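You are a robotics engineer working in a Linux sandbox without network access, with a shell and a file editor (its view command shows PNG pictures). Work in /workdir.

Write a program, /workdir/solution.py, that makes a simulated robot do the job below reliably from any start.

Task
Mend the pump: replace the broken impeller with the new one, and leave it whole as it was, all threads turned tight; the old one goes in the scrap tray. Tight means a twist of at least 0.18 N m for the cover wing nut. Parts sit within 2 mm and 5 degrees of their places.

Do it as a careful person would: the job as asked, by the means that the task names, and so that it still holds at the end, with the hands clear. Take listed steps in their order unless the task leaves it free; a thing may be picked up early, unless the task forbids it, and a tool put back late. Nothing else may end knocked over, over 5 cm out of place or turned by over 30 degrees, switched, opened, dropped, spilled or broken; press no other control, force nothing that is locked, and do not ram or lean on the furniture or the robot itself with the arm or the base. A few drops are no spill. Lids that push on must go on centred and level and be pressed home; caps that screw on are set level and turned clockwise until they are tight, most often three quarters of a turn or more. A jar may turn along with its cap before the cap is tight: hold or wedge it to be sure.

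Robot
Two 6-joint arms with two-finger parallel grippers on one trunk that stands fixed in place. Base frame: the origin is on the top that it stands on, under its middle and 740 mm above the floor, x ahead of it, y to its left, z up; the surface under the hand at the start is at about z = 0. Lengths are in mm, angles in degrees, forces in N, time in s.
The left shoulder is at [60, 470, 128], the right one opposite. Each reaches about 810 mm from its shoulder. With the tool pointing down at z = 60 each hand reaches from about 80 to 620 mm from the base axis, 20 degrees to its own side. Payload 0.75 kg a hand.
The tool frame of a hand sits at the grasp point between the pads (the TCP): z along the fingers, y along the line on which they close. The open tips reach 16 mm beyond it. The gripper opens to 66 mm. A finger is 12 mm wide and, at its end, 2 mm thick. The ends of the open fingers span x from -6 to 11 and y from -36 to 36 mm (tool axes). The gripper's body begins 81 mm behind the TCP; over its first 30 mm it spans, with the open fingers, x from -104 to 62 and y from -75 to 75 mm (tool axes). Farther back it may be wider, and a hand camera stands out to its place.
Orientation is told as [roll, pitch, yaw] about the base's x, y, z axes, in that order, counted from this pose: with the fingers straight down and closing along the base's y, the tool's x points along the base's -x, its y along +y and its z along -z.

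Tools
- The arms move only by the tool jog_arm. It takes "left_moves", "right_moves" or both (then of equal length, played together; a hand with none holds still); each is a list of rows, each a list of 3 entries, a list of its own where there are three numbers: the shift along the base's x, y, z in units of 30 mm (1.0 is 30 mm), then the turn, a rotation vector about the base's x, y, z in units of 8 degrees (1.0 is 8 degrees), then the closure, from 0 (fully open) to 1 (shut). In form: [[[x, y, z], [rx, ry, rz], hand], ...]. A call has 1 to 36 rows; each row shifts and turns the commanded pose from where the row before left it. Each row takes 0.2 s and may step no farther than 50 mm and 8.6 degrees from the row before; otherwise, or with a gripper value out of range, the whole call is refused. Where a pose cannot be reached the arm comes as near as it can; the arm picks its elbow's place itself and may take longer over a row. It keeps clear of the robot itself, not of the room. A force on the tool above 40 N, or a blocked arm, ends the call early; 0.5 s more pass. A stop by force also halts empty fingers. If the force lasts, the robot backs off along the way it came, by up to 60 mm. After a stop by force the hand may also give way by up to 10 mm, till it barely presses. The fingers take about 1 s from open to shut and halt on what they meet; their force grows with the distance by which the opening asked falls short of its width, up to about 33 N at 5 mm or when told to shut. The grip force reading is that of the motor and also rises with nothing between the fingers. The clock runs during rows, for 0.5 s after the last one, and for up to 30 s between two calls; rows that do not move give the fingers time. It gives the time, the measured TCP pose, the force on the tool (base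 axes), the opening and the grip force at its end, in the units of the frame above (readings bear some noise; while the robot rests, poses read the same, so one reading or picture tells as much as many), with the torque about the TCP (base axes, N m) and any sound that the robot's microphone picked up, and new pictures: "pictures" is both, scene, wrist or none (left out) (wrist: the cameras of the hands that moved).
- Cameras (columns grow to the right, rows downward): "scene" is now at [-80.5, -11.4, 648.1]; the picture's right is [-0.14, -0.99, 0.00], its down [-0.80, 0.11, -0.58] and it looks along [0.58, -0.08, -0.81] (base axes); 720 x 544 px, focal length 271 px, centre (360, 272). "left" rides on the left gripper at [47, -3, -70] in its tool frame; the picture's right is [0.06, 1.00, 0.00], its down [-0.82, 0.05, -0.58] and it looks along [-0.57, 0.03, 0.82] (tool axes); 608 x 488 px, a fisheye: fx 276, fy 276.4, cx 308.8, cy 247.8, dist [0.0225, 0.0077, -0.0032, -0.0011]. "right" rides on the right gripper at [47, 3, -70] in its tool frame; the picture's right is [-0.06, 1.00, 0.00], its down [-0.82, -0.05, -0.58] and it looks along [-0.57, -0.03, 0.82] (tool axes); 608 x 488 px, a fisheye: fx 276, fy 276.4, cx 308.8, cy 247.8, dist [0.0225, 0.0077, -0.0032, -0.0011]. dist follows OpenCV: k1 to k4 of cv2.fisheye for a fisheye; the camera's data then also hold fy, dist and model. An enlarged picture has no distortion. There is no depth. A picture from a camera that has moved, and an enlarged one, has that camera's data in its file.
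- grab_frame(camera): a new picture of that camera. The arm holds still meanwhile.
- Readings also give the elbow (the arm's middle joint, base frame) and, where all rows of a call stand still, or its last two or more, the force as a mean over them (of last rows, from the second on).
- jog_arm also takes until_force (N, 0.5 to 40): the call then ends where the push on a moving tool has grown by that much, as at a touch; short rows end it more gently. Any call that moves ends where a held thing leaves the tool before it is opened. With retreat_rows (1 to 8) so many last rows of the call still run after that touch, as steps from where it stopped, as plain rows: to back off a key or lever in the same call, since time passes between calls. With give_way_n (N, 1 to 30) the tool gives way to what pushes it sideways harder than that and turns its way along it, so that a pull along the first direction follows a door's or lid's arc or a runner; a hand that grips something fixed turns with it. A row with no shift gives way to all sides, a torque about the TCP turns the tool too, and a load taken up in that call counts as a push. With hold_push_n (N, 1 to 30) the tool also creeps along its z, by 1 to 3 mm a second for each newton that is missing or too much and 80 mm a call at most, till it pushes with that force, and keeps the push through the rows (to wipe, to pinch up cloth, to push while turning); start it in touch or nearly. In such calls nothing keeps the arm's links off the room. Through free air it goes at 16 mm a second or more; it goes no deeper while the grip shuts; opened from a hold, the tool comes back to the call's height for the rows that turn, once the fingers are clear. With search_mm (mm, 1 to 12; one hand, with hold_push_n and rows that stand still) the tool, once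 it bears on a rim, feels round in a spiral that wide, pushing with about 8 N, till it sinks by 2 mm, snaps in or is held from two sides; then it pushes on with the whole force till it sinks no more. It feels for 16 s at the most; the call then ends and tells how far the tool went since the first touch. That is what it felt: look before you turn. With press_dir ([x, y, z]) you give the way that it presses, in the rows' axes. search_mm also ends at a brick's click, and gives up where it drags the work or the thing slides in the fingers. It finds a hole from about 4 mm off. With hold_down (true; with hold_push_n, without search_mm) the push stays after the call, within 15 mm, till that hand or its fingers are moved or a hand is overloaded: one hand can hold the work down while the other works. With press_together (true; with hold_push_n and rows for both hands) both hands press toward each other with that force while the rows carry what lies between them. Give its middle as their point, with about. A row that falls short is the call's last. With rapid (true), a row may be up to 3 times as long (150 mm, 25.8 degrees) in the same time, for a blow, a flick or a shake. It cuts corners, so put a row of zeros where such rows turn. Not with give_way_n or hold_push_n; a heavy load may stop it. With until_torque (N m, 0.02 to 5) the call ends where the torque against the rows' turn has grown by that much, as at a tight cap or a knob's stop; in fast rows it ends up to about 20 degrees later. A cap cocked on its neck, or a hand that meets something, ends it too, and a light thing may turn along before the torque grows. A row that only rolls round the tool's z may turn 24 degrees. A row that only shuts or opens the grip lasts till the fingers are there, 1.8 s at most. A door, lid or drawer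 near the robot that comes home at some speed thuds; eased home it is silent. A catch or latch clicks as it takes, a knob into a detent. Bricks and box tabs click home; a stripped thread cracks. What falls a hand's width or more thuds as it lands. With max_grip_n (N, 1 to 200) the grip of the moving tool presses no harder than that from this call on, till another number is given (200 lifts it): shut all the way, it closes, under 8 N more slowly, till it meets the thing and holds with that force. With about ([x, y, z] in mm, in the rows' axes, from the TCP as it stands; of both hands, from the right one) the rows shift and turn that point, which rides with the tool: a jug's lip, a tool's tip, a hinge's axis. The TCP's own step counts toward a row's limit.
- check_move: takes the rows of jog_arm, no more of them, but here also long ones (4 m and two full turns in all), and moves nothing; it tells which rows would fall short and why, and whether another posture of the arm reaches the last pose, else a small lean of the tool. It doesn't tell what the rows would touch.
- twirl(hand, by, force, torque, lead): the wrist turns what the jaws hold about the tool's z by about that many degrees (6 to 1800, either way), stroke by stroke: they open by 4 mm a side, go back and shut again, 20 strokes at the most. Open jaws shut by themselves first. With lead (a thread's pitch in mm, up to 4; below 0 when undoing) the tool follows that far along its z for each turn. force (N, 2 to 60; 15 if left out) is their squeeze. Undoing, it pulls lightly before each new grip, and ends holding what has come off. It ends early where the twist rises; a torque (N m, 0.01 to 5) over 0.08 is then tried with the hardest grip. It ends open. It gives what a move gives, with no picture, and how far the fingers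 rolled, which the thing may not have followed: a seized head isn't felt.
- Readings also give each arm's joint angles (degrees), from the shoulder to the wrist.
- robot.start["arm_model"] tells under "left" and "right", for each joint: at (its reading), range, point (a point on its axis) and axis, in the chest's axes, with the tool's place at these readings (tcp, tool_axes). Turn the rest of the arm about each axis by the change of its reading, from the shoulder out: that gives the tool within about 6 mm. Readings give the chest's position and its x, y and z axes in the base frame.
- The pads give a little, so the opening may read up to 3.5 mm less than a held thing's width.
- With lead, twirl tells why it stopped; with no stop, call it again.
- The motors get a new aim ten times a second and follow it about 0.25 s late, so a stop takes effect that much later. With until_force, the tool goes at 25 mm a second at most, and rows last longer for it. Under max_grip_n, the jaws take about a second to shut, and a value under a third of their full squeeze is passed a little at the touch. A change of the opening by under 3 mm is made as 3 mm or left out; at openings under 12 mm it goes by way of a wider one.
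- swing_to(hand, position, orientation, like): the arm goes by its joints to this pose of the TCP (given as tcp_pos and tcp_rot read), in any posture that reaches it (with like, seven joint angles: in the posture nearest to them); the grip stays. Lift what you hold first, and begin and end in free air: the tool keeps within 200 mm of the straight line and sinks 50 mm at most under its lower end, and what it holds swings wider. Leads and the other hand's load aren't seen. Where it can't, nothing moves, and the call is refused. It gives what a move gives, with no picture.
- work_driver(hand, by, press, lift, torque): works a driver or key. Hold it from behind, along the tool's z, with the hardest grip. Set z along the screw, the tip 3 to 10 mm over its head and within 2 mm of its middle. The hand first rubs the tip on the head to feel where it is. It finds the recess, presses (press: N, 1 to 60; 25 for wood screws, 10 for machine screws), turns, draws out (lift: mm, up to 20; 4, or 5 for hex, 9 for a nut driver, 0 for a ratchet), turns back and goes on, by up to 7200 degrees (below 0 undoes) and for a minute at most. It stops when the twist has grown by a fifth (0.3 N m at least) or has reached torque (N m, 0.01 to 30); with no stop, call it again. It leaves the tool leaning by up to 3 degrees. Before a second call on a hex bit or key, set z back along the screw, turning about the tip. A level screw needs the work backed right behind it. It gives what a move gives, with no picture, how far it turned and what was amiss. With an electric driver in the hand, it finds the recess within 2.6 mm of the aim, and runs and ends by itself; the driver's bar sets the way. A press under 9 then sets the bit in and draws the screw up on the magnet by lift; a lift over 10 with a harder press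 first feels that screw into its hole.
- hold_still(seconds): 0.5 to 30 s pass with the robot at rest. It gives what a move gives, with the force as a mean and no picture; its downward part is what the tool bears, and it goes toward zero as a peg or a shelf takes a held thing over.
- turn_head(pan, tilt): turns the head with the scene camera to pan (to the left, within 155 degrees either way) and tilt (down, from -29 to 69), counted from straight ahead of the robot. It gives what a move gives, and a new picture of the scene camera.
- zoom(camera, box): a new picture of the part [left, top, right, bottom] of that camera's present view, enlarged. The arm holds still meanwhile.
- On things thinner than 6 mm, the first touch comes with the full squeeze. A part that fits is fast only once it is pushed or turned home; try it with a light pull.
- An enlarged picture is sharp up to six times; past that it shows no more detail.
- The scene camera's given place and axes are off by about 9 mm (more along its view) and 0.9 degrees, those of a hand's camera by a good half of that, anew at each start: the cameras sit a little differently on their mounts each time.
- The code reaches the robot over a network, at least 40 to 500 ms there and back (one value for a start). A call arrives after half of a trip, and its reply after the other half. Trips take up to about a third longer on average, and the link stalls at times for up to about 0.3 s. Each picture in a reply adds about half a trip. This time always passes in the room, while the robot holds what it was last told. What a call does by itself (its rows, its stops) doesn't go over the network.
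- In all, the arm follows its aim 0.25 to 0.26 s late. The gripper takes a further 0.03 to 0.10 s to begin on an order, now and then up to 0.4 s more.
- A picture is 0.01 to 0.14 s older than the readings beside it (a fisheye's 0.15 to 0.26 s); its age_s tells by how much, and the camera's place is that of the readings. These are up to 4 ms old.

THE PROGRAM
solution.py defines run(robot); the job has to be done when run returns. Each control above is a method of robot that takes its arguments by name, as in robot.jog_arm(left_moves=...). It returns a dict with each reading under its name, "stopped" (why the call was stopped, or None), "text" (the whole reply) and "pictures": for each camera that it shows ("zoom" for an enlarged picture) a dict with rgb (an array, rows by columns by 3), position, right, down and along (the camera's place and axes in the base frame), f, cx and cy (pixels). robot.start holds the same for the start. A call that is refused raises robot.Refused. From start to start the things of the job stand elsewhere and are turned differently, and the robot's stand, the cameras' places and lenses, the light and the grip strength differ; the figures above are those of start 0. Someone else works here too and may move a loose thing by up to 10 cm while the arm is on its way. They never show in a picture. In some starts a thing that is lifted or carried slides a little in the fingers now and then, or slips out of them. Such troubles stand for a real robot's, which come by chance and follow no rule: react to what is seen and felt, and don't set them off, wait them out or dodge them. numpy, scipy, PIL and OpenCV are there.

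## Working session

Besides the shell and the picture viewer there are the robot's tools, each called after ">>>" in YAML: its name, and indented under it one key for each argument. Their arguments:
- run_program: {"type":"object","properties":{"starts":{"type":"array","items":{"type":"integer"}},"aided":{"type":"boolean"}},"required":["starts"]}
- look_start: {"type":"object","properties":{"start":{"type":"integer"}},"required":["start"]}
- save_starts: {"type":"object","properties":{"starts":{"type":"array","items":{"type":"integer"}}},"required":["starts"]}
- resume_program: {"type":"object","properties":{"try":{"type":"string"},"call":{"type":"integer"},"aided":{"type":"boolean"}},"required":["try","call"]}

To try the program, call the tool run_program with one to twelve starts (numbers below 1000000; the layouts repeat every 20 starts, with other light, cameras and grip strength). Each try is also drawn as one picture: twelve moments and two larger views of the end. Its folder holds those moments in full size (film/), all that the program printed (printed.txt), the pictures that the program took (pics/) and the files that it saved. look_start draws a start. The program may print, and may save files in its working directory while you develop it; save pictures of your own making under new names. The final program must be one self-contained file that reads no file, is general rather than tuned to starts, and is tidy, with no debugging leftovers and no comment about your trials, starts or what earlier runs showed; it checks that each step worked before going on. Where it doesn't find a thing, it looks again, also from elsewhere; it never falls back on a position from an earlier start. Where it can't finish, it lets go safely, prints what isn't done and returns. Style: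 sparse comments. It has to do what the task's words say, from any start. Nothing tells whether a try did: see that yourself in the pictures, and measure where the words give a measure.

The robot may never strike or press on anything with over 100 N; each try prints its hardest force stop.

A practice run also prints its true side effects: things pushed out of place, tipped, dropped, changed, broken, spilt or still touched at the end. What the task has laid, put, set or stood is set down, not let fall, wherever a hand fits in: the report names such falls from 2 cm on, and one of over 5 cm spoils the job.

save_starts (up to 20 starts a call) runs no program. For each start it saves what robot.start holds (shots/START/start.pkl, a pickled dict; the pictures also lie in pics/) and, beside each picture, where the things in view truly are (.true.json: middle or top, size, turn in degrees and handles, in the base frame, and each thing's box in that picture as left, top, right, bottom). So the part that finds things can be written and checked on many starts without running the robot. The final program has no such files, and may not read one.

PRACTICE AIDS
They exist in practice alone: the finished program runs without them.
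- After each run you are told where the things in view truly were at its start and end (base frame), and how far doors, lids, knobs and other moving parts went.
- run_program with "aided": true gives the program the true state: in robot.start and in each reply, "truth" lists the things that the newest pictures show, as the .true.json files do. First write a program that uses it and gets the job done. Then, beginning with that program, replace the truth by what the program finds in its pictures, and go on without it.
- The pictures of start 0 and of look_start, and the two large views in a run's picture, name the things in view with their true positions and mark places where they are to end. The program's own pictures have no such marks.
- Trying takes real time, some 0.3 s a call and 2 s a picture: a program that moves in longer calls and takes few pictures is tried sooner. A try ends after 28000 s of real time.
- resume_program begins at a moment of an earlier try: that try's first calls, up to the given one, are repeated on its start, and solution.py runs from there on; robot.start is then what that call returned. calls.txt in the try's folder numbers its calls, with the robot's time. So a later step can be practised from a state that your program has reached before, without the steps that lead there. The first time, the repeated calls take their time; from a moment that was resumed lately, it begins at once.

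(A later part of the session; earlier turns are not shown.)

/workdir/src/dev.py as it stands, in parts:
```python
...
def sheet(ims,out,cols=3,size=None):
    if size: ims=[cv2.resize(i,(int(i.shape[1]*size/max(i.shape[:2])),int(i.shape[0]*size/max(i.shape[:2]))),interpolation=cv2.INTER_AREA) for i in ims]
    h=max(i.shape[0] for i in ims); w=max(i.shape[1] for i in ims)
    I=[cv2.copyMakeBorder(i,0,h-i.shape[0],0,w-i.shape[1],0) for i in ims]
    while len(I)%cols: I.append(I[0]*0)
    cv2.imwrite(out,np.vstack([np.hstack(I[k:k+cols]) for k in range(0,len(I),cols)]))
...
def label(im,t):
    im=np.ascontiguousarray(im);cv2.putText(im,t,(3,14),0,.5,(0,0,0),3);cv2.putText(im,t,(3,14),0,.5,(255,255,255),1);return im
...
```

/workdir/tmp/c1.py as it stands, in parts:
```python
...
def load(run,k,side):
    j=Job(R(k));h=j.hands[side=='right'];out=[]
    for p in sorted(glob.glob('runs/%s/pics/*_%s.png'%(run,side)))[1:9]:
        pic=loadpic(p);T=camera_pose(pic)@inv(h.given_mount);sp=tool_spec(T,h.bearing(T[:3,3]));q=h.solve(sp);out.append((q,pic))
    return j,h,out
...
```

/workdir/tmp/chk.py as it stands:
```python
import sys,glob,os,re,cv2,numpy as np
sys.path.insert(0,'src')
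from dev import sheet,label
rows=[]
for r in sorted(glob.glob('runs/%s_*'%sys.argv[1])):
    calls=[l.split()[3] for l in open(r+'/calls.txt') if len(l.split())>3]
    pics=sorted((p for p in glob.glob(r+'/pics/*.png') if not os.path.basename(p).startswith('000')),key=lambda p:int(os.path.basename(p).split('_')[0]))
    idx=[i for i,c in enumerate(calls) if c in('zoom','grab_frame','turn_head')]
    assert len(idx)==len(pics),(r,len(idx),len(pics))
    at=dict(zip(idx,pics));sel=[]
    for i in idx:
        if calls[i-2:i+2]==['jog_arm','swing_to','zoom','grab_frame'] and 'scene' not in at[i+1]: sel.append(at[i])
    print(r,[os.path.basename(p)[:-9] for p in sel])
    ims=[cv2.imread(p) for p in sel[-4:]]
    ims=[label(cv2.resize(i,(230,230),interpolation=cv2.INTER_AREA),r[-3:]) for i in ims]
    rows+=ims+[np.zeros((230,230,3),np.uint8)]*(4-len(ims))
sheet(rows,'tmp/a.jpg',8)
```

>>> run_program:
  starts: [231,251,222,232,238,229,227,235,239,257,241,224]

```text
start 231: the program ran to its end; ended at 1352 s after 848 calls; force stops 0; side effects: none; picture: runs/049_start231/film.png
truly, at the start (base frame, mm): drain pump middle [273.0, 4.0, 59.0], turned -115.0 degrees; new impeller middle [381.0, -226.0, 16.0], turned -90.0 degrees; lint screen middle [264.0, 8.0, 112.0], turned -115.0 degrees; pump cover middle [264.0, 8.0, 125.0], turned -115.0 degrees; cover wing nut middle [290.0, 62.0, 120.0], turned -115.0 degrees; cover wing nut middle [239.0, -46.0, 120.0], turned -115.0 degrees; scrap tray top [325.0, 196.0, 4.0], turned -82.0 degrees; scrap tray middle [325.0, 196.0, 18.0], turned -82.0 degrees; drain pump leaflet middle [563.0, -36.0, 133.0], turned -90.0 degrees; blue parts tray middle [336.0, -276.0, 8.0], turned -90.0 degrees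; yellow t-shirt middle [437.0, 436.0, 34.0], its own corners (two of the hem, then the upper outer ends) [[437.0, 367.0, 2.0], [437.0, 424.0, 1.0], [530.0, 465.0, 1.0], [355.0, 377.0, 5.0]], the middle of its top edge [442.0, 527.0, 2.0], 21% lying open
truly, at the end (base frame, mm): drain pump middle [273.0, 4.0, 59.0], turned -115.0 degrees; lint screen middle [264.0, 7.0, 112.0], turned -116.0 degrees; pump cover middle [265.0, 8.0, 125.0], turned -115.0 degrees; cover wing nut middle [290.0, 62.0, 120.0], turned 85.0 degrees; cover wing nut middle [239.0, -47.0, 120.0], turned 25.0 degrees; broken impeller middle [325.0, 196.0, 16.0], turned -96.0 degrees; scrap tray top [325.0, 196.0, 4.0], turned -82.0 degrees; blue parts tray middle [336.0, -276.0, 8.0], turned -90.0 degrees; scrap tray middle [325.0, 196.0, 18.0], turned -82.0 degrees; yellow t-shirt middle [437.0, 436.0, 34.0], its own corners (two of the hem, then the upper outer ends) [[437.0, 367.0, 2.0], [437.0, 424.0, 1.0], [530.0, 465.0, 1.0], [355.0, 377.0, 5.0]], the middle of its top edge [442.0, 527.0, 2.0], 21% lying open
Trouble: the red cap is not where it was

start 251: the program ran to its end; ended at 1197 s after 832 calls; force stops 0; side effects: none; picture: runs/049_start251/film.png
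truly, at the start (base frame, mm): drain pump middle [273.0, 4.0, 59.0], turned -115.0 degrees; new impeller middle [381.0, -226.0, 16.0], turned -90.0 degrees; lint screen middle [264.0, 8.0, 112.0], turned -115.0 degrees; pump cover middle [264.0, 8.0, 125.0], turned -115.0 degrees; cover wing nut middle [290.0, 62.0, 120.0], turned -115.0 degrees; cover wing nut middle [239.0, -46.0, 120.0], turned -115.0 degrees; scrap tray top [325.0, 196.0, 4.0], turned -82.0 degrees; scrap tray middle [325.0, 196.0, 18.0], turned -82.0 degrees; drain pump leaflet middle [563.0, -36.0, 133.0], turned -90.0 degrees; blue parts tray middle [336.0, -276.0, 8.0], turned -90.0 degrees; yellow t-shirt middle [437.0, 436.0, 34.0], its own corners (two of the hem, then the upper outer ends) [[437.0, 367.0, 2.0], [437.0, 424.0, 1.0], [530.0, 465.0, 1.0], [355.0, 377.0, 5.0]], the middle of its top edge [442.0, 527.0, 2.0], 21% lying open
truly, at the end (base frame, mm): drain pump middle [273.0, 5.0, 59.0], turned -116.0 degrees; lint screen middle [266.0, 9.0, 112.0], turned -115.0 degrees; pump cover middle [265.0, 8.0, 125.0], turned -116.0 degrees; cover wing nut middle [291.0, 63.0, 120.0], turned 79.0 degrees; cover wing nut middle [239.0, -45.0, 120.0], turned 28.0 degrees; broken impeller middle [324.0, 196.0, 16.0], turned -95.0 degrees; scrap tray top [325.0, 196.0, 4.0], turned -82.0 degrees; blue parts tray middle [336.0, -276.0, 8.0], turned -90.0 degrees; yellow t-shirt middle [437.0, 436.0, 34.0], its own corners (two of the hem, then the upper outer ends) [[437.0, 367.0, 2.0], [437.0, 424.0, 1.0], [530.0, 465.0, 1.0], [355.0, 377.0, 5.0]], the middle of its top edge [442.0, 527.0, 2.0], 21% lying open; scrap tray middle [325.0, 196.0, 18.0], turned -82.0 degrees

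start 222: the program ran to its end; ended at 1077 s after 839 calls; force stops 0; side effects: none; picture: runs/049_start222/film.png
truly, at the start (base frame, mm): drain pump middle [272.0, -22.0, 59.0], turned -136.0 degrees; new impeller middle [363.0, -252.0, 16.0], turned -86.0 degrees; lint screen middle [266.0, -16.0, 112.0], turned -136.0 degrees; pump cover middle [266.0, -16.0, 125.0], turned -136.0 degrees; cover wing nut middle [309.0, 26.0, 120.0], turned -136.0 degrees; cover wing nut middle [223.0, -57.0, 120.0], turned -136.0 degrees; scrap tray top [327.0, 194.0, 4.0], turned -90.0 degrees; scrap tray middle [327.0, 194.0, 18.0], turned -90.0 degrees; drain pump leaflet middle [572.0, 44.0, 133.0], turned -92.0 degrees; blue parts tray middle [322.0, -305.0, 8.0], turned -86.0 degrees; yellow t-shirt middle [437.0, 436.0, 34.0], its own corners (two of the hem, then the upper outer ends) [[437.0, 367.0, 2.0], [437.0, 424.0, 1.0], [530.0, 465.0, 1.0], [355.0, 377.0, 5.0]], the middle of its top edge [442.0, 527.0, 2.0], 21% lying open
truly, at the end (base frame, mm): drain pump middle [272.0, -17.0, 59.0], turned -135.0 degrees; lint screen middle [265.0, -12.0, 112.0], turned -135.0 degrees; pump cover middle [266.0, -11.0, 125.0], turned -135.0 degrees; cover wing nut middle [308.0, 32.0, 120.0], turned 85.0 degrees; cover wing nut middle [223.0, -54.0, 120.0], turned 29.0 degrees; broken impeller middle [327.0, 195.0, 16.0], turned -114.0 degrees; scrap tray top [327.0, 194.0, 4.0], turned -90.0 degrees; blue parts tray middle [322.0, -305.0, 8.0], turned -86.0 degrees; yellow t-shirt middle [437.0, 436.0, 34.0], its own corners (two of the hem, then the upper outer ends) [[437.0, 367.0, 2.0], [437.0, 424.0, 1.0], [530.0, 465.0, 1.0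], [355.0, 377.0, 5.0]], the middle of its top edge [442.0, 527.0, 2.0], 21% lying open; scrap tray middle [327.0, 194.0, 18.0], turned -90.0 degrees
Trouble: the lint screen is not where it was

start 232: the program ran to its end; ended at 1155 s after 863 calls; force stops 0; side effects: none; picture: runs/049_start232/film.png
truly, at the start (base frame, mm): drain pump middle [252.0, -51.0, 59.0], turned -127.0 degrees; new impeller middle [375.0, -250.0, 16.0], turned -92.0 degrees; lint screen middle [244.0, -45.0, 112.0], turned -127.0 degrees; pump cover middle [244.0, -45.0, 125.0], turned -127.0 degrees; cover wing nut middle [280.0, 3.0, 120.0], turned -127.0 degrees; cover wing nut middle [208.0, -93.0, 120.0], turned -127.0 degrees; scrap tray top [304.0, 158.0, 4.0], turned -67.0 degrees; scrap tray middle [304.0, 158.0, 18.0], turned -67.0 degrees; blue parts tray middle [329.0, -299.0, 8.0], turned -92.0 degrees; drain pump leaflet middle [595.0, -69.0, 133.0], turned -89.0 degrees; yellow t-shirt middle [437.0, 436.0, 34.0], its own corners (two of the hem, then the upper outer ends) [[437.0, 367.0, 2.0], [437.0, 424.0, 1.0], [530.0, 465.0, 1.0], [355.0, 377.0, 5.0]], the middle of its top edge [442.0, 527.0, 2.0], 21% lying open
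truly, at the end (base frame, mm): drain pump middle [252.0, -48.0, 59.0], turned -127.0 degrees; lint screen middle [244.0, -42.0, 112.0], turned -127.0 degrees; pump cover middle [245.0, -42.0, 125.0], turned -127.0 degrees; cover wing nut middle [281.0, 6.0, 120.0], turned 80.0 degrees; cover wing nut middle [209.0, -91.0, 120.0], turned 32.0 degrees; broken impeller middle [305.0, 158.0, 16.0], turned -109.0 degrees; scrap tray top [304.0, 158.0, 4.0], turned -67.0 degrees; blue parts tray middle [329.0, -299.0, 8.0], turned -92.0 degrees; yellow t-shirt middle [437.0, 436.0, 34.0], its own corners (two of the hem, then the upper outer ends) [[437.0, 367.0, 2.0], [437.0, 424.0, 1.0], [530.0, 465.0, 1.0], [355.0, 377.0, 5.0]], the middle of its top edge [442.0, 527.0, 2.0], 21% lying open; scrap tray middle [304.0, 158.0, 18.0], turned -67.0 degrees
Trouble: the new impeller is not where it was

start 238: the program ran to its end; ended at 1457 s after 954 calls; force stops 0; side effects: none; picture: runs/049_start238/film.png
truly, at the start (base frame, mm): drain pump middle [363.0, -10.0, 59.0], turned -130.0 degrees; new impeller middle [382.0, -234.0, 16.0], turned -102.0 degrees; pump cover middle [356.0, -4.0, 125.0], turned -130.0 degrees; cover wing nut middle [395.0, 42.0, 120.0], turned -130.0 degrees; cover wing nut middle [318.0, -50.0, 120.0], turned -130.0 degrees; scrap tray top [366.0, 195.0, 4.0], turned -87.0 degrees; scrap tray middle [366.0, 195.0, 18.0], turned -87.0 degrees; blue parts tray middle [328.0, -274.0, 8.0], turned -102.0 degrees; drain pump leaflet middle [597.0, 27.0, 133.0], turned -89.0 degrees; yellow t-shirt middle [437.0, 436.0, 34.0], its own corners (two of the hem, then the upper outer ends) [[437.0, 367.0, 2.0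], [437.0, 424.0, 1.0], [530.0, 465.0, 1.0], [355.0, 377.0, 5.0]], the middle of its top edge [442.0, 527.0, 2.0], 21% lying open
truly, at the end (base frame, mm): drain pump middle [365.0, -6.0, 59.0], turned -129.0 degrees; lint screen middle [358.0, 1.0, 112.0], turned -129.0 degrees; pump cover middle [359.0, 1.0, 125.0], turned -129.0 degrees; cover wing nut middle [395.0, 47.0, 120.0], turned 92.0 degrees; cover wing nut middle [320.0, -47.0, 120.0], turned 21.0 degrees; broken impeller middle [366.0, 195.0, 16.0], turned -83.0 degrees; scrap tray top [366.0, 195.0, 4.0], turned -87.0 degrees; blue parts tray middle [328.0, -274.0, 8.0], turned -102.0 degrees; yellow t-shirt middle [437.0, 436.0, 34.0], its own corners (two of the hem, then the upper outer ends) [[437.0, 367.0, 2.0], [437.0, 424.0, 1.0], [530.0, 465.0, 1.0], [355.0, 377.0, 5.0]], the middle of its top edge [442.0, 527.0, 2.0], 21% lying open; scrap tray middle [366.0, 195.0, 18.0], turned -87.0 degrees
Trouble: the fingers missed the wing nut

start 229: the program ran to its end; ended at 1063 s after 819 calls; force stops 0; side effects: none; picture: runs/049_start229/film.png
truly, at the start (base frame, mm): drain pump middle [259.0, -21.0, 59.0], turned -115.0 degrees; new impeller middle [385.0, -256.0, 16.0], turned -92.0 degrees; lint screen middle [250.0, -17.0, 112.0], turned -115.0 degrees; pump cover middle [250.0, -17.0, 125.0], turned -115.0 degrees; cover wing nut middle [276.0, 37.0, 120.0], turned -115.0 degrees; cover wing nut middle [225.0, -72.0, 120.0], turned -115.0 degrees; scrap tray top [368.0, 182.0, 4.0], turned -101.0 degrees; scrap tray middle [368.0, 182.0, 18.0], turned -101.0 degrees; drain pump leaflet middle [582.0, -6.0, 133.0], turned -93.0 degrees; blue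 parts tray middle [338.0, -304.0, 8.0], turned -92.0 degrees; yellow t-shirt middle [436.0, 437.0, 34.0], its own corners (two of the hem, then the upper outer ends) [[437.0, 368.0, 2.0], [437.0, 424.0, 1.0], [530.0, 465.0, 1.0], [355.0, 378.0, 5.0]], the middle of its top edge [442.0, 528.0, 2.0], 21% lying open
truly, at the end (base frame, mm): drain pump middle [259.0, -20.0, 59.0], turned -114.0 degrees; lint screen middle [250.0, -17.0, 112.0], turned -114.0 degrees; pump cover middle [251.0, -16.0, 125.0], turned -115.0 degrees; cover wing nut middle [276.0, 38.0, 120.0], turned 79.0 degrees; cover wing nut middle [226.0, -71.0, 120.0], turned 32.0 degrees; broken impeller middle [368.0, 183.0, 16.0], turned -91.0 degrees; scrap tray top [368.0, 182.0, 4.0], turned -101.0 degrees; blue parts tray middle [338.0, -304.0, 8.0], turned -92.0 degrees; yellow t-shirt middle [436.0, 437.0, 34.0], its own corners (two of the hem, then the upper outer ends) [[437.0, 368.0, 2.0], [437.0, 424.0, 1.0], [530.0, 465.0, 1.0], [355.0, 378.0, 5.0]], the middle of its top edge [442.0, 528.0, 2.0], 21% lying open; scrap tray middle [368.0, 182.0, 18.0], turned -101.0 degrees
Trouble: the new impeller is not where it was

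start 227: the program ran to its end; ended at 1265 s after 842 calls; force stops 0; side effects: none; picture: runs/049_start227/film.png
truly, at the start (base frame, mm): drain pump middle [208.0, 17.0, 59.0], turned -147.0 degrees; new impeller middle [291.0, -206.0, 16.0], turned -73.0 degrees; pump cover middle [203.0, 25.0, 125.0], turned -147.0 degrees; cover wing nut middle [253.0, 58.0, 120.0], turned -147.0 degrees; cover wing nut middle [153.0, -9.0, 120.0], turned -147.0 degrees; scrap tray top [253.0, 241.0, 4.0], turned -121.0 degrees; drain pump leaflet middle [502.0, 107.0, 133.0], turned -90.0 degrees; scrap tray middle [253.0, 241.0, 18.0], turned -121.0 degrees; blue parts tray middle [263.0, -267.0, 8.0], turned -73.0 degrees; yellow t-shirt middle [336.0, 487.0, 34.0], its own corners (two of the hem, then the upper outer ends) [[337.0, 418.0, 2.0], [337.0, 474.0, 1.0], [430.0, 515.0, 1.0], [255.0, 427.0, 5.0]], the middle of its top edge [342.0, 578.0, 2.0], 21% lying open
truly, at the end (base frame, mm): drain pump middle [212.0, 14.0, 59.0], turned -148.0 degrees; lint screen middle [208.0, 21.0, 112.0], turned -149.0 degrees; pump cover middle [206.0, 21.0, 125.0], turned -148.0 degrees; cover wing nut middle [258.0, 53.0, 120.0], turned 70.0 degrees; cover wing nut middle [156.0, -10.0, 120.0], turned 41.0 degrees; broken impeller middle [257.0, 242.0, 16.0], turned -122.0 degrees; scrap tray top [257.0, 244.0, 4.0], turned -121.0 degrees; scrap tray middle [257.0, 244.0, 18.0], turned -121.0 degrees; blue parts tray middle [263.0, -267.0, 8.0], turned -73.0 degrees; yellow t-shirt middle [336.0, 487.0, 34.0], its own corners (two of the hem, then the upper outer ends) [[337.0, 418.0, 2.0], [337.0, 474.0, 1.0], [430.0, 515.0, 1.0], [255.0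, 427.0, 5.0]], the middle of its top edge [342.0, 578.0, 2.0], 21% lying open; drain pump leaflet middle [502.0, 107.0, 133.0], turned -90.0 degrees

start 235: the program ran to its end; ended at 1273 s after 955 calls; force stops 0; side effects: none; picture: runs/049_start235/film.png
truly, at the start (base frame, mm): drain pump middle [287.0, 57.0, 59.0], turned -138.0 degrees; new impeller middle [368.0, -194.0, 16.0], turned -88.0 degrees; lint screen middle [281.0, 64.0, 112.0], turned -138.0 degrees; pump cover middle [281.0, 64.0, 125.0], turned -138.0 degrees; cover wing nut middle [326.0, 104.0, 120.0], turned -138.0 degrees; cover wing nut middle [237.0, 24.0, 120.0], turned -138.0 degrees; scrap tray top [366.0, 245.0, 4.0], turned -89.0 degrees; scrap tray middle [366.0, 245.0, 18.0], turned -89.0 degrees; blue parts tray middle [324.0, -246.0, 8.0], turned -88.0 degrees; yellow t-shirt middle [437.0, 486.0, 34.0], its own corners (two of the hem, then the upper outer ends) [[437.0, 417.0, 2.0], [437.0, 474.0, 1.0], [530.0, 515.0, 1.0], [355.0, 427.0, 5.0]], the middle of its top edge [442.0, 577.0, 2.0], 21% lying open; drain pump leaflet middle [577.0, -48.0, 133.0], turned -85.0 degrees
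truly, at the end (base frame, mm): drain pump middle [282.0, 62.0, 59.0], turned -138.0 degrees; pump cover middle [276.0, 68.0, 125.0], turned -139.0 degrees; cover wing nut middle [321.0, 109.0, 120.0], turned 94.0 degrees; cover wing nut middle [231.0, 29.0, 120.0], turned 87.0 degrees; broken impeller middle [367.0, 244.0, 16.0], turned -110.0 degrees; scrap tray top [366.0, 245.0, 4.0], turned -89.0 degrees; blue parts tray middle [324.0, -246.0, 8.0], turned -88.0 degrees; scrap tray middle [366.0, 245.0, 18.0], turned -89.0 degrees; yellow t-shirt middle [437.0, 486.0, 34.0], its own corners (two of the hem, then the upper outer ends) [[437.0, 417.0, 2.0], [437.0, 474.0, 1.0], [530.0, 515.0, 1.0], [355.0, 427.0, 5.0]], the middle of its top edge [442.0, 577.0, 2.0], 21% lying open
Trouble: the red cap is not where it was
Trouble: the lint screen does not sit in its place

start 239: the program ran to its end; ended at 1038 s after 831 calls; force stops 0; side effects: none; picture: runs/049_start239/film.png
truly, at the start (base frame, mm): drain pump middle [242.0, 56.0, 59.0], turned -42.0 degrees; new impeller middle [380.0, -150.0, 16.0], turned -90.0 degrees; pump cover middle [236.0, 49.0, 125.0], turned -42.0 degrees; cover wing nut middle [192.0, 89.0, 120.0], turned -42.0 degrees; cover wing nut middle [281.0, 9.0, 120.0], turned -42.0 degrees; scrap tray top [310.0, 297.0, 4.0], turned -88.0 degrees; scrap tray middle [310.0, 297.0, 18.0], turned -88.0 degrees; yellow t-shirt middle [437.0, 536.0, 34.0], its own corners (two of the hem, then the upper outer ends) [[437.0, 467.0, 2.0], [437.0, 524.0, 1.0], [530.0, 565.0, 1.0], [355.0, 477.0, 5.0]], the middle of its top edge [442.0, 627.0, 2.0], 21% lying open; drain pump leaflet middle [565.0,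 130.0, 133.0], turned -88.0 degrees; blue parts tray middle [335.0, -200.0, 8.0], turned -90.0 degrees
truly, at the end (base frame, mm): drain pump middle [244.0, 56.0, 59.0], turned -44.0 degrees; pump cover middle [238.0, 50.0, 125.0], turned -43.0 degrees; cover wing nut middle [194.0, 91.0, 120.0], turned 71.0 degrees; cover wing nut middle [281.0, 8.0, 120.0], turned 85.0 degrees; broken impeller middle [311.0, 296.0, 16.0], turned -11.0 degrees; scrap tray top [311.0, 297.0, 4.0], turned -88.0 degrees; scrap tray middle [311.0, 297.0, 18.0], turned -88.0 degrees; blue parts tray middle [335.0, -200.0, 8.0], turned -90.0 degrees; yellow t-shirt middle [437.0, 536.0, 34.0], its own corners (two of the hem, then the upper outer ends) [[437.0, 467.0, 2.0], [437.0, 524.0, 1.0], [530.0, 565.0, 1.0], [355.0, 477.0, 5.0]], the middle of its top edge [442.0, 627.0, 2.0], 21% lying open; drain pump leaflet middle [565.0, 130.0, 133.0], turned -88.0 degrees
Trouble: the cover is not where it was

start 257: the program ran to its end; ended at 1223 s after 852 calls; force stops 0; side effects: none; picture: runs/049_start257/film.png
truly, at the start (base frame, mm): drain pump middle [351.0, -12.0, 59.0], turned -88.0 degrees; new impeller middle [389.0, -238.0, 16.0], turned -91.0 degrees; lint screen middle [342.0, -12.0, 112.0], turned -88.0 degrees; pump cover middle [342.0, -12.0, 125.0], turned -88.0 degrees; cover wing nut middle [340.0, 48.0, 120.0], turned -88.0 degrees; cover wing nut middle [344.0, -72.0, 120.0], turned -88.0 degrees; scrap tray top [332.0, 186.0, 4.0], turned -60.0 degrees; drain pump leaflet middle [576.0, -109.0, 133.0], turned -89.0 degrees; scrap tray middle [332.0, 186.0, 18.0], turned -60.0 degrees; blue parts tray middle [343.0,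 -288.0, 8.0], turned -91.0 degrees; yellow t-shirt middle [436.0, 437.0, 34.0], its own corners (two of the hem, then the upper outer ends) [[437.0, 368.0, 2.0], [437.0, 424.0, 1.0], [530.0, 465.0, 1.0], [355.0, 378.0, 5.0]], the middle of its top edge [442.0, 528.0, 2.0], 21% lying open
truly, at the end (base frame, mm): drain pump middle [352.0, -11.0, 59.0], turned -89.0 degrees; lint screen middle [343.0, -11.0, 112.0], turned -89.0 degrees; pump cover middle [343.0, -12.0, 125.0], turned -89.0 degrees; cover wing nut middle [341.0, 48.0, 120.0], turned 80.0 degrees; cover wing nut middle [344.0, -72.0, 120.0], turned 9.0 degrees; broken impeller middle [332.0, 186.0, 16.0], turned -73.0 degrees; scrap tray top [332.0, 186.0, 4.0], turned -60.0 degrees; blue parts tray middle [343.0, -288.0, 8.0], turned -91.0 degrees; scrap tray middle [332.0, 186.0, 18.0], turned -60.0 degrees; yellow t-shirt middle [436.0, 437.0, 34.0], its own corners (two of the hem, then the upper outer ends) [[437.0, 368.0, 2.0], [437.0, 424.0, 1.0], [530.0, 465.0, 1.0], [355.0, 378.0, 5.0]], the middle of its top edge [442.0, 528.0, 2.0], 21% lying open; drain pump leaflet middle [576.0, -109.0, 133.0], turned -89.0 degrees

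start 241: the program ran to its end; ended at 1214 s after 922 calls; force stops 0; side effects: none; picture: runs/049_start241/film.png
truly, at the start (base frame, mm): drain pump middle [392.0, -24.0, 59.0], turned -71.0 degrees; new impeller middle [379.0, -243.0, 16.0], turned -81.0 degrees; pump cover middle [383.0, -27.0, 125.0], turned -71.0 degrees; cover wing nut middle [364.0, 30.0, 120.0], turned -71.0 degrees; cover wing nut middle [403.0, -83.0, 120.0], turned -71.0 degrees; scrap tray top [316.0, 185.0, 4.0], turned -89.0 degrees; blue parts tray middle [342.0, -299.0, 8.0], turned -81.0 degrees; scrap tray middle [316.0, 185.0, 18.0], turned -89.0 degrees; drain pump leaflet middle [599.0, -52.0, 133.0], turned -91.0 degrees; yellow t-shirt middle [437.0, 436.0, 34.0], its own corners (two of the hem, then the upper outer ends) [[437.0, 367.0, 2.0], [437.0, 424.0, 1.0], [530.0, 465.0, 1.0], [355.0, 377.0, 5.0]], the middle of its top edge [442.0, 527.0, 2.0], 21% lying open
truly, at the end (base frame, mm): drain pump middle [389.0, -28.0, 59.0], turned -74.0 degrees; lint screen middle [380.0, -32.0, 112.0], turned -74.0 degrees; pump cover middle [380.0, -32.0, 125.0], turned -74.0 degrees; cover wing nut middle [364.0, 27.0, 120.0], turned 80.0 degrees; cover wing nut middle [397.0, -88.0, 120.0], turned 6.0 degrees; broken impeller middle [317.0, 185.0, 16.0], turned -33.0 degrees; scrap tray top [316.0, 185.0, 4.0], turned -89.0 degrees; blue parts tray middle [342.0, -299.0, 8.0], turned -81.0 degrees; scrap tray middle [316.0, 185.0, 18.0], turned -89.0 degrees; yellow t-shirt middle [437.0, 436.0, 34.0], its own corners (two of the hem, then the upper outer ends) [[437.0, 367.0, 2.0], [437.0, 424.0, 1.0], [530.0, 465.0, 1.0], [355.0, 377.0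, 5.0]], the middle of its top edge [442.0, 527.0, 2.0], 21% lying open
Trouble: the new impeller is not where it was

start 224: the program ran to its end; ended at 1052 s after 823 calls; force stops 0; side effects: none; picture: runs/049_start224/film.png
truly, at the start (base frame, mm): drain pump middle [300.0, -35.0, 59.0], turned -99.0 degrees; new impeller middle [370.0, -256.0, 16.0], turned -83.0 degrees; lint screen middle [291.0, -34.0, 112.0], turned -99.0 degrees; pump cover middle [291.0, -34.0, 125.0], turned -99.0 degrees; cover wing nut middle [301.0, 25.0, 120.0], turned -99.0 degrees; cover wing nut middle [282.0, -93.0, 120.0], turned -99.0 degrees; scrap tray top [337.0, 193.0, 4.0], turned -100.0 degrees; scrap tray middle [337.0, 193.0, 18.0], turned -100.0 degrees; blue parts tray middle [332.0, -311.0, 8.0], turned -83.0 degrees; drain pump leaflet middle [573.0, 62.0, 133.0], turned -94.0 degrees; yellow t-shirt middle [436.0, 437.0, 34.0], its own corners (two of the hem, then the upper outer ends) [[437.0, 368.0, 2.0], [437.0, 424.0, 1.0], [530.0, 465.0, 1.0], [355.0, 378.0, 5.0]], the middle of its top edge [442.0, 528.0, 2.0], 21% lying open
truly, at the end (base frame, mm): drain pump middle [300.0, -35.0, 59.0], turned -99.0 degrees; lint screen middle [291.0, -34.0, 112.0], turned -99.0 degrees; pump cover middle [290.0, -33.0, 125.0], turned -99.0 degrees; cover wing nut middle [300.0, 25.0, 120.0], turned 79.0 degrees; cover wing nut middle [281.0, -93.0, 120.0], turned 17.0 degrees; broken impeller middle [336.0, 193.0, 16.0], turned -79.0 degrees; scrap tray top [337.0, 193.0, 4.0], turned -100.0 degrees; blue parts tray middle [332.0, -311.0, 8.0], turned -83.0 degrees; yellow t-shirt middle [436.0, 437.0, 34.0], its own corners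 (two of the hem, then the upper outer ends) [[437.0, 368.0, 2.0], [437.0, 424.0, 1.0], [530.0, 465.0, 1.0], [355.0, 378.0, 5.0]], the middle of its top edge [442.0, 528.0, 2.0], 21% lying open; scrap tray middle [337.0, 193.0, 18.0], turned -100.0 degrees
```

```bash
cd /workdir && cmp solution.py runs/049_start231/solution.py && echo same && sed -i 's/for p in sel\[-4:\]/for p in (sel if len(sel)<5 else sel[:2]+sel[-2:])/' tmp/chk.py && python3 tmp/chk.py 049 && cat > tmp/chk9.py <<'EOF'
import sys,glob,os,cv2,numpy as np
sys.path.insert(0,'src')
from dev import sheet,label
num=lambda p:int(os.path.basename(p).split('_')[0])
def pics(s): return sorted(glob.glob('runs/049_start%d/pics/*.png'%s),key=num)
ims=[]
for s in (231,222,232,229,235,239,241,238):
    P=pics(s);S=[p for p in P if 'scene' in p];print(s,[num(p) for p in S][4:])
    hunts=[p for p in S if num(p)>100 and 'zoom' in P[P.index(p)+1] and num(P[P.index(p)+1])==num(p)+1];print('  hunts',[num(p) for p in hunts])
    if hunts:
        k=S.index(hunts[0])
        for p in S[k-1:k+1]: ims.append(label(cv2.resize(cv2.imread(p)[140:520,130:600],(450,364)),'%d %s'%(s,os.path.basename(p))))
sheet(ims,'tmp/b.jpg',4)
for s in (235,238): print(s,[os.path.basename(p)[:-4].replace('_zoom','') for p in pics(s) if num(p)>(500 if s==235 else 50)])
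EOF
python3 tmp/chk9.py
```

```text
same
runs/049_start222 ['480', '510', '575', '610']
runs/049_start224 ['484', '514', '542', '572']
runs/049_start227 ['508', '541', '568', '597']
runs/049_start229 ['501', '536', '563', '592']
runs/049_start231 ['503', '553', '582', '617']
runs/049_start232 ['499', '530', '569', '606']
runs/049_start235 ['505', '605', '634', '668', '700']
runs/049_start238 ['610', '640', '671', '709']
runs/049_start239 ['482', '510', '540', '582']
runs/049_start241 ['581', '608', '640', '667']
runs/049_start251 ['501', '537', '565', '592']
runs/049_start257 ['489', '530', '559', '605']
231 [54, 197, 207, 359, 369, 370, 382, 392, 404, 414, 437, 519]
  hunts [519]
222 [52, 192, 202, 337, 347, 361, 371, 381, 391, 414, 525]
  hunts [525]
232 [53, 199, 209, 344, 354, 365, 375, 386, 396, 420, 470]
  hunts [470]
229 [52, 197, 207, 340, 350, 368, 378, 388, 398, 420, 467]
  hunts [467]
235 [53, 200, 210, 348, 358, 369, 379, 390, 400, 423, 469, 520]
  hunts [520]
239 [55, 196, 206, 335, 345, 357, 367, 382, 392, 417, 554]
  hunts [554]
241 [53, 195, 205, 343, 353, 365, 375, 385, 395, 420, 443, 489]
  hunts [489]
238 [127, 274, 284, 307, 440, 450, 464, 474, 485, 495, 520, 542]
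  hunts []
235 ['505', '506_left', '508', '520_scene', '521', '522', '523', '524', '525', '526', '527', '528', '529', '530', '531', '532', '533', '534', '535', '536', '537', '538', '539', '540', '541', '542', '543', '544', '545', '546', '547', '548', '549', '550', '551', '552', '553', '554', '555', '556', '557', '558', '559', '560', '561', '562', '563', '564', '565', '566', '568', '569', '570', '571', '572', '573', '574', '575', '577', '579', '587', '589', '590_left', '605', '606_left', '608', '617', '619', '620_left', '634', '635_left', '641', '642_left', '644_left', '653', '655', '656_left', '668', '669_left', '671', '682', '684', '685_left', '700', '701_left', '703', '712', '715', '716_left', '717', '739', '747', '757', '766', '774', '783', '794', '806', '816', '826', '837', '853', '865', '874', '877', '878_left', '879', '900', '909', '917', '926', '935', '946', '955', '965', '973', '981', '990']
238 ['052', '053', '054', '055', '057', '058', '059', '061', '062', '063', '064', '066', '067', '068', '069', '071', '072', '073', '074', '076', '077', '078', '079', '081', '082', '083', '084', '086', '087', '090_left', '092_left', '094_left', '097_left', '099_left', '102_left', '104_left', '106_left', '110_right', '112_right', '115_right', '117_right', '119_right', '122_right', '124_right', '126_right', '127_scene', '131_left', '132', '150', '159', '168', '179', '188', '198', '207', '216', '225', '239', '251', '264', '274_scene', '276', '283', '284_scene', '287_right', '288', '307_scene', '309_right', '310', '323', '333', '343', '352', '361', '370', '380', '390', '399', '409', '420', '432', '440_scene', '442', '449', '450_scene', '452_right', '464_scene', '466', '473', '474_scene', '476_right', '485_scene', '487', '494', '495_scene', '497_right', '505_right', '520_scene', '522',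 '529', '531_right', '542_scene', '544', '551', '554', '562', '564_left', '567', '574', '577', '585', '587', '588_right', '610', '611_right', '613', '622', '624', '625_right', '640', '641_right', '643', '655', '657', '658_right', '671', '672_right', '674', '685', '687', '688_right', '709', '710_right', '713', '723', '725', '726_right', '727', '746', '756', '764', '773', '781', '793', '804', '814', '823', '834', '843', '863', '873', '875', '876_left', '877', '894', '902', '912', '923', '935', '944', '953', '963', '972', '981', '990']
```

View /workdir/tmp/a.jpg

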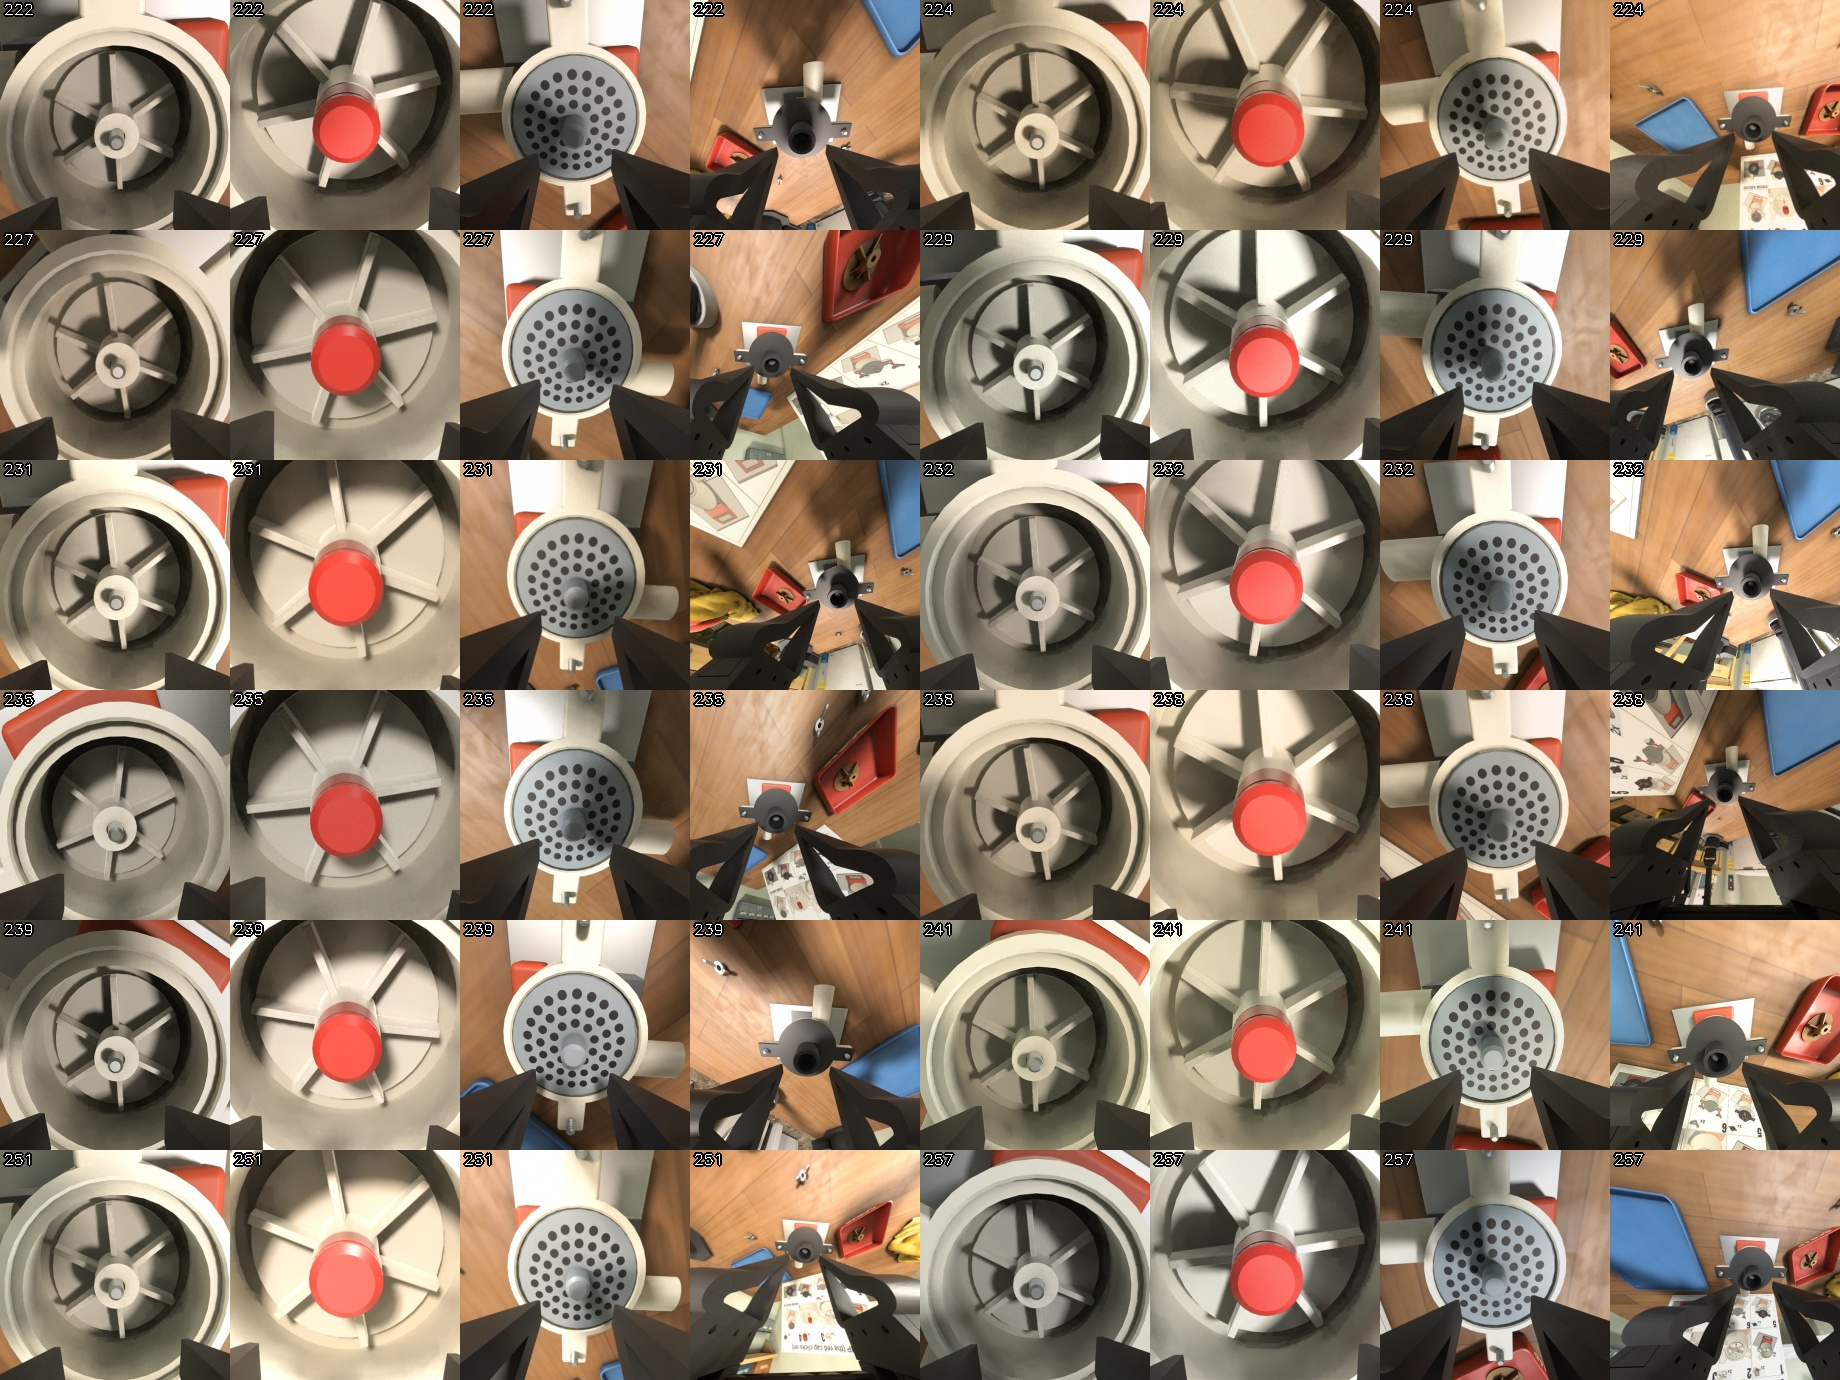

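View /workdir/tmp/b.jpg

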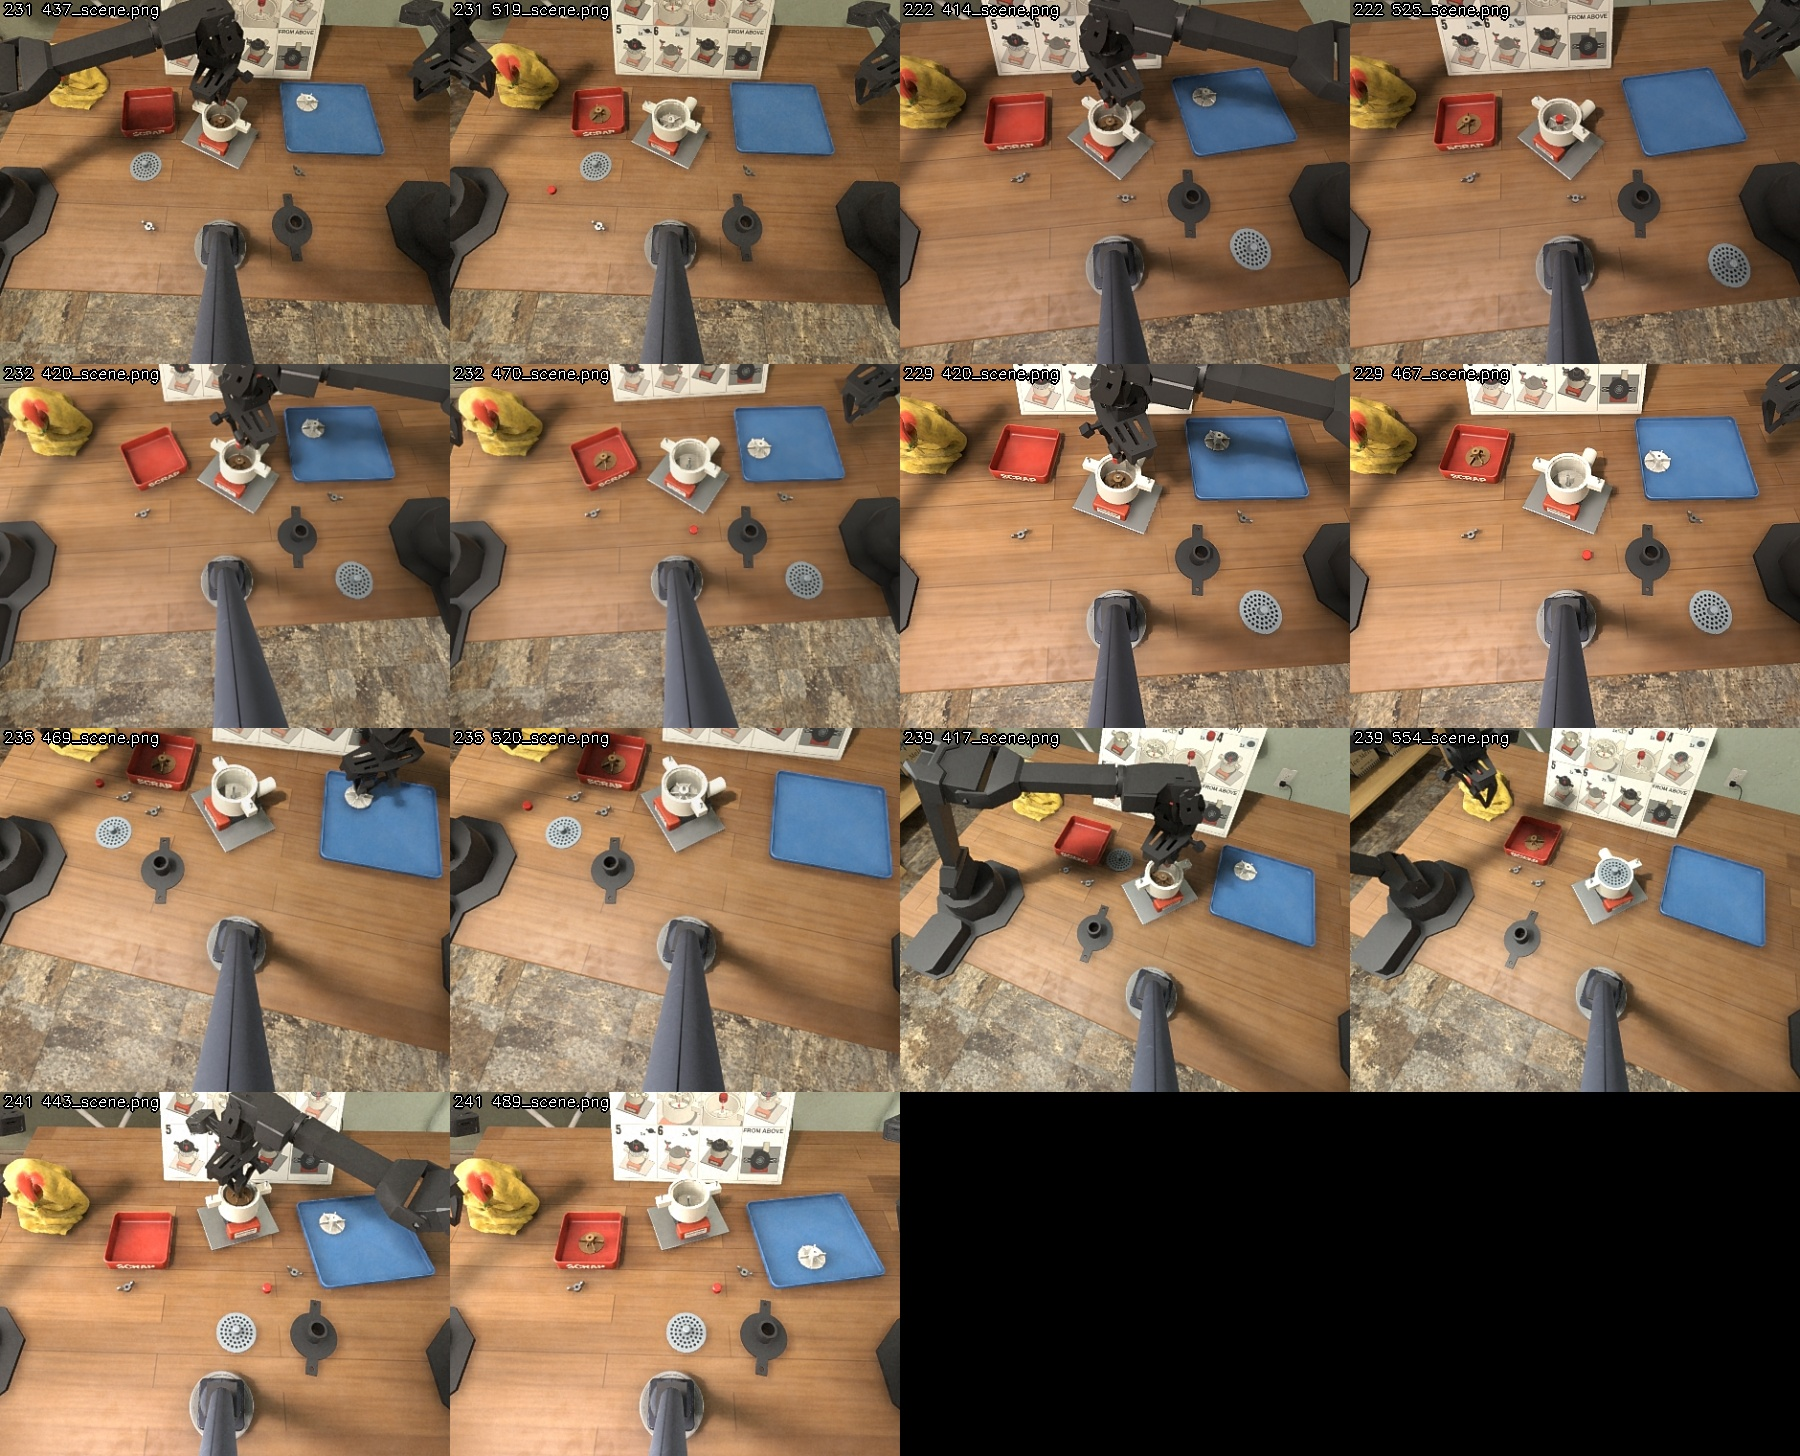

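```bash
cd /workdir && cat > tmp/chk10.py <<'EOF'
import sys,glob,os,cv2,json,numpy as np
sys.path.insert(0,'src')
from dev import sheet,label
num=lambda p:int(os.path.basename(p).split('_')[0])
def pics(s): return sorted(glob.glob('runs/049_start%d/pics/*.png'%s),key=num)
ims=[]
P=pics(231);N=[num(p) for p in P]
sel=[(231,P[N.index(437)+2]),(231,P[N.index(519)-1])]
for s,p in sel: print(p,json.load(open(p[:-4]+'.json'))['position'])
for s,ns in ((238,(288,310)),(235,(634,635,641,668))): sel+=[(s,p) for p in pics(s) if num(p) in ns]
for s,p in sel: ims.append(label(cv2.resize(cv2.imread(p),(440,440)),'%d %s'%(s,os.path.basename(p))))
sheet(ims,'tmp/b.jpg',4)
EOF
python3 tmp/chk10.py; grep -c "Not done" runs/049_*/printed.txt | cut -d: -f2 | tr '\n' ' '; echo; grep -n "#\|open(\|import " solution.py; grep -n "TIGHT" solution.py
```

```text
runs/049_start231/pics/446_zoom.png [79.7, 244.9, 118.9]
runs/049_start231/pics/507_zoom.png [79.9, 246.0, 117.6]
0 0 0 0 0 0 0 0 0 0 0 0 
5:import itertools
6:import time
8:import cv2
9:import numpy as np
10:from scipy.optimize import least_squares
11:from scipy.spatial import ConvexHull
12:from scipy.spatial.transform import Rotation as Rot
1311:BEARING, TIGHT = 0.13, 0.34
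1731:            if min(twists[-2:]) > TIGHT - 0.05 and twists[-1] > TIGHT:
```

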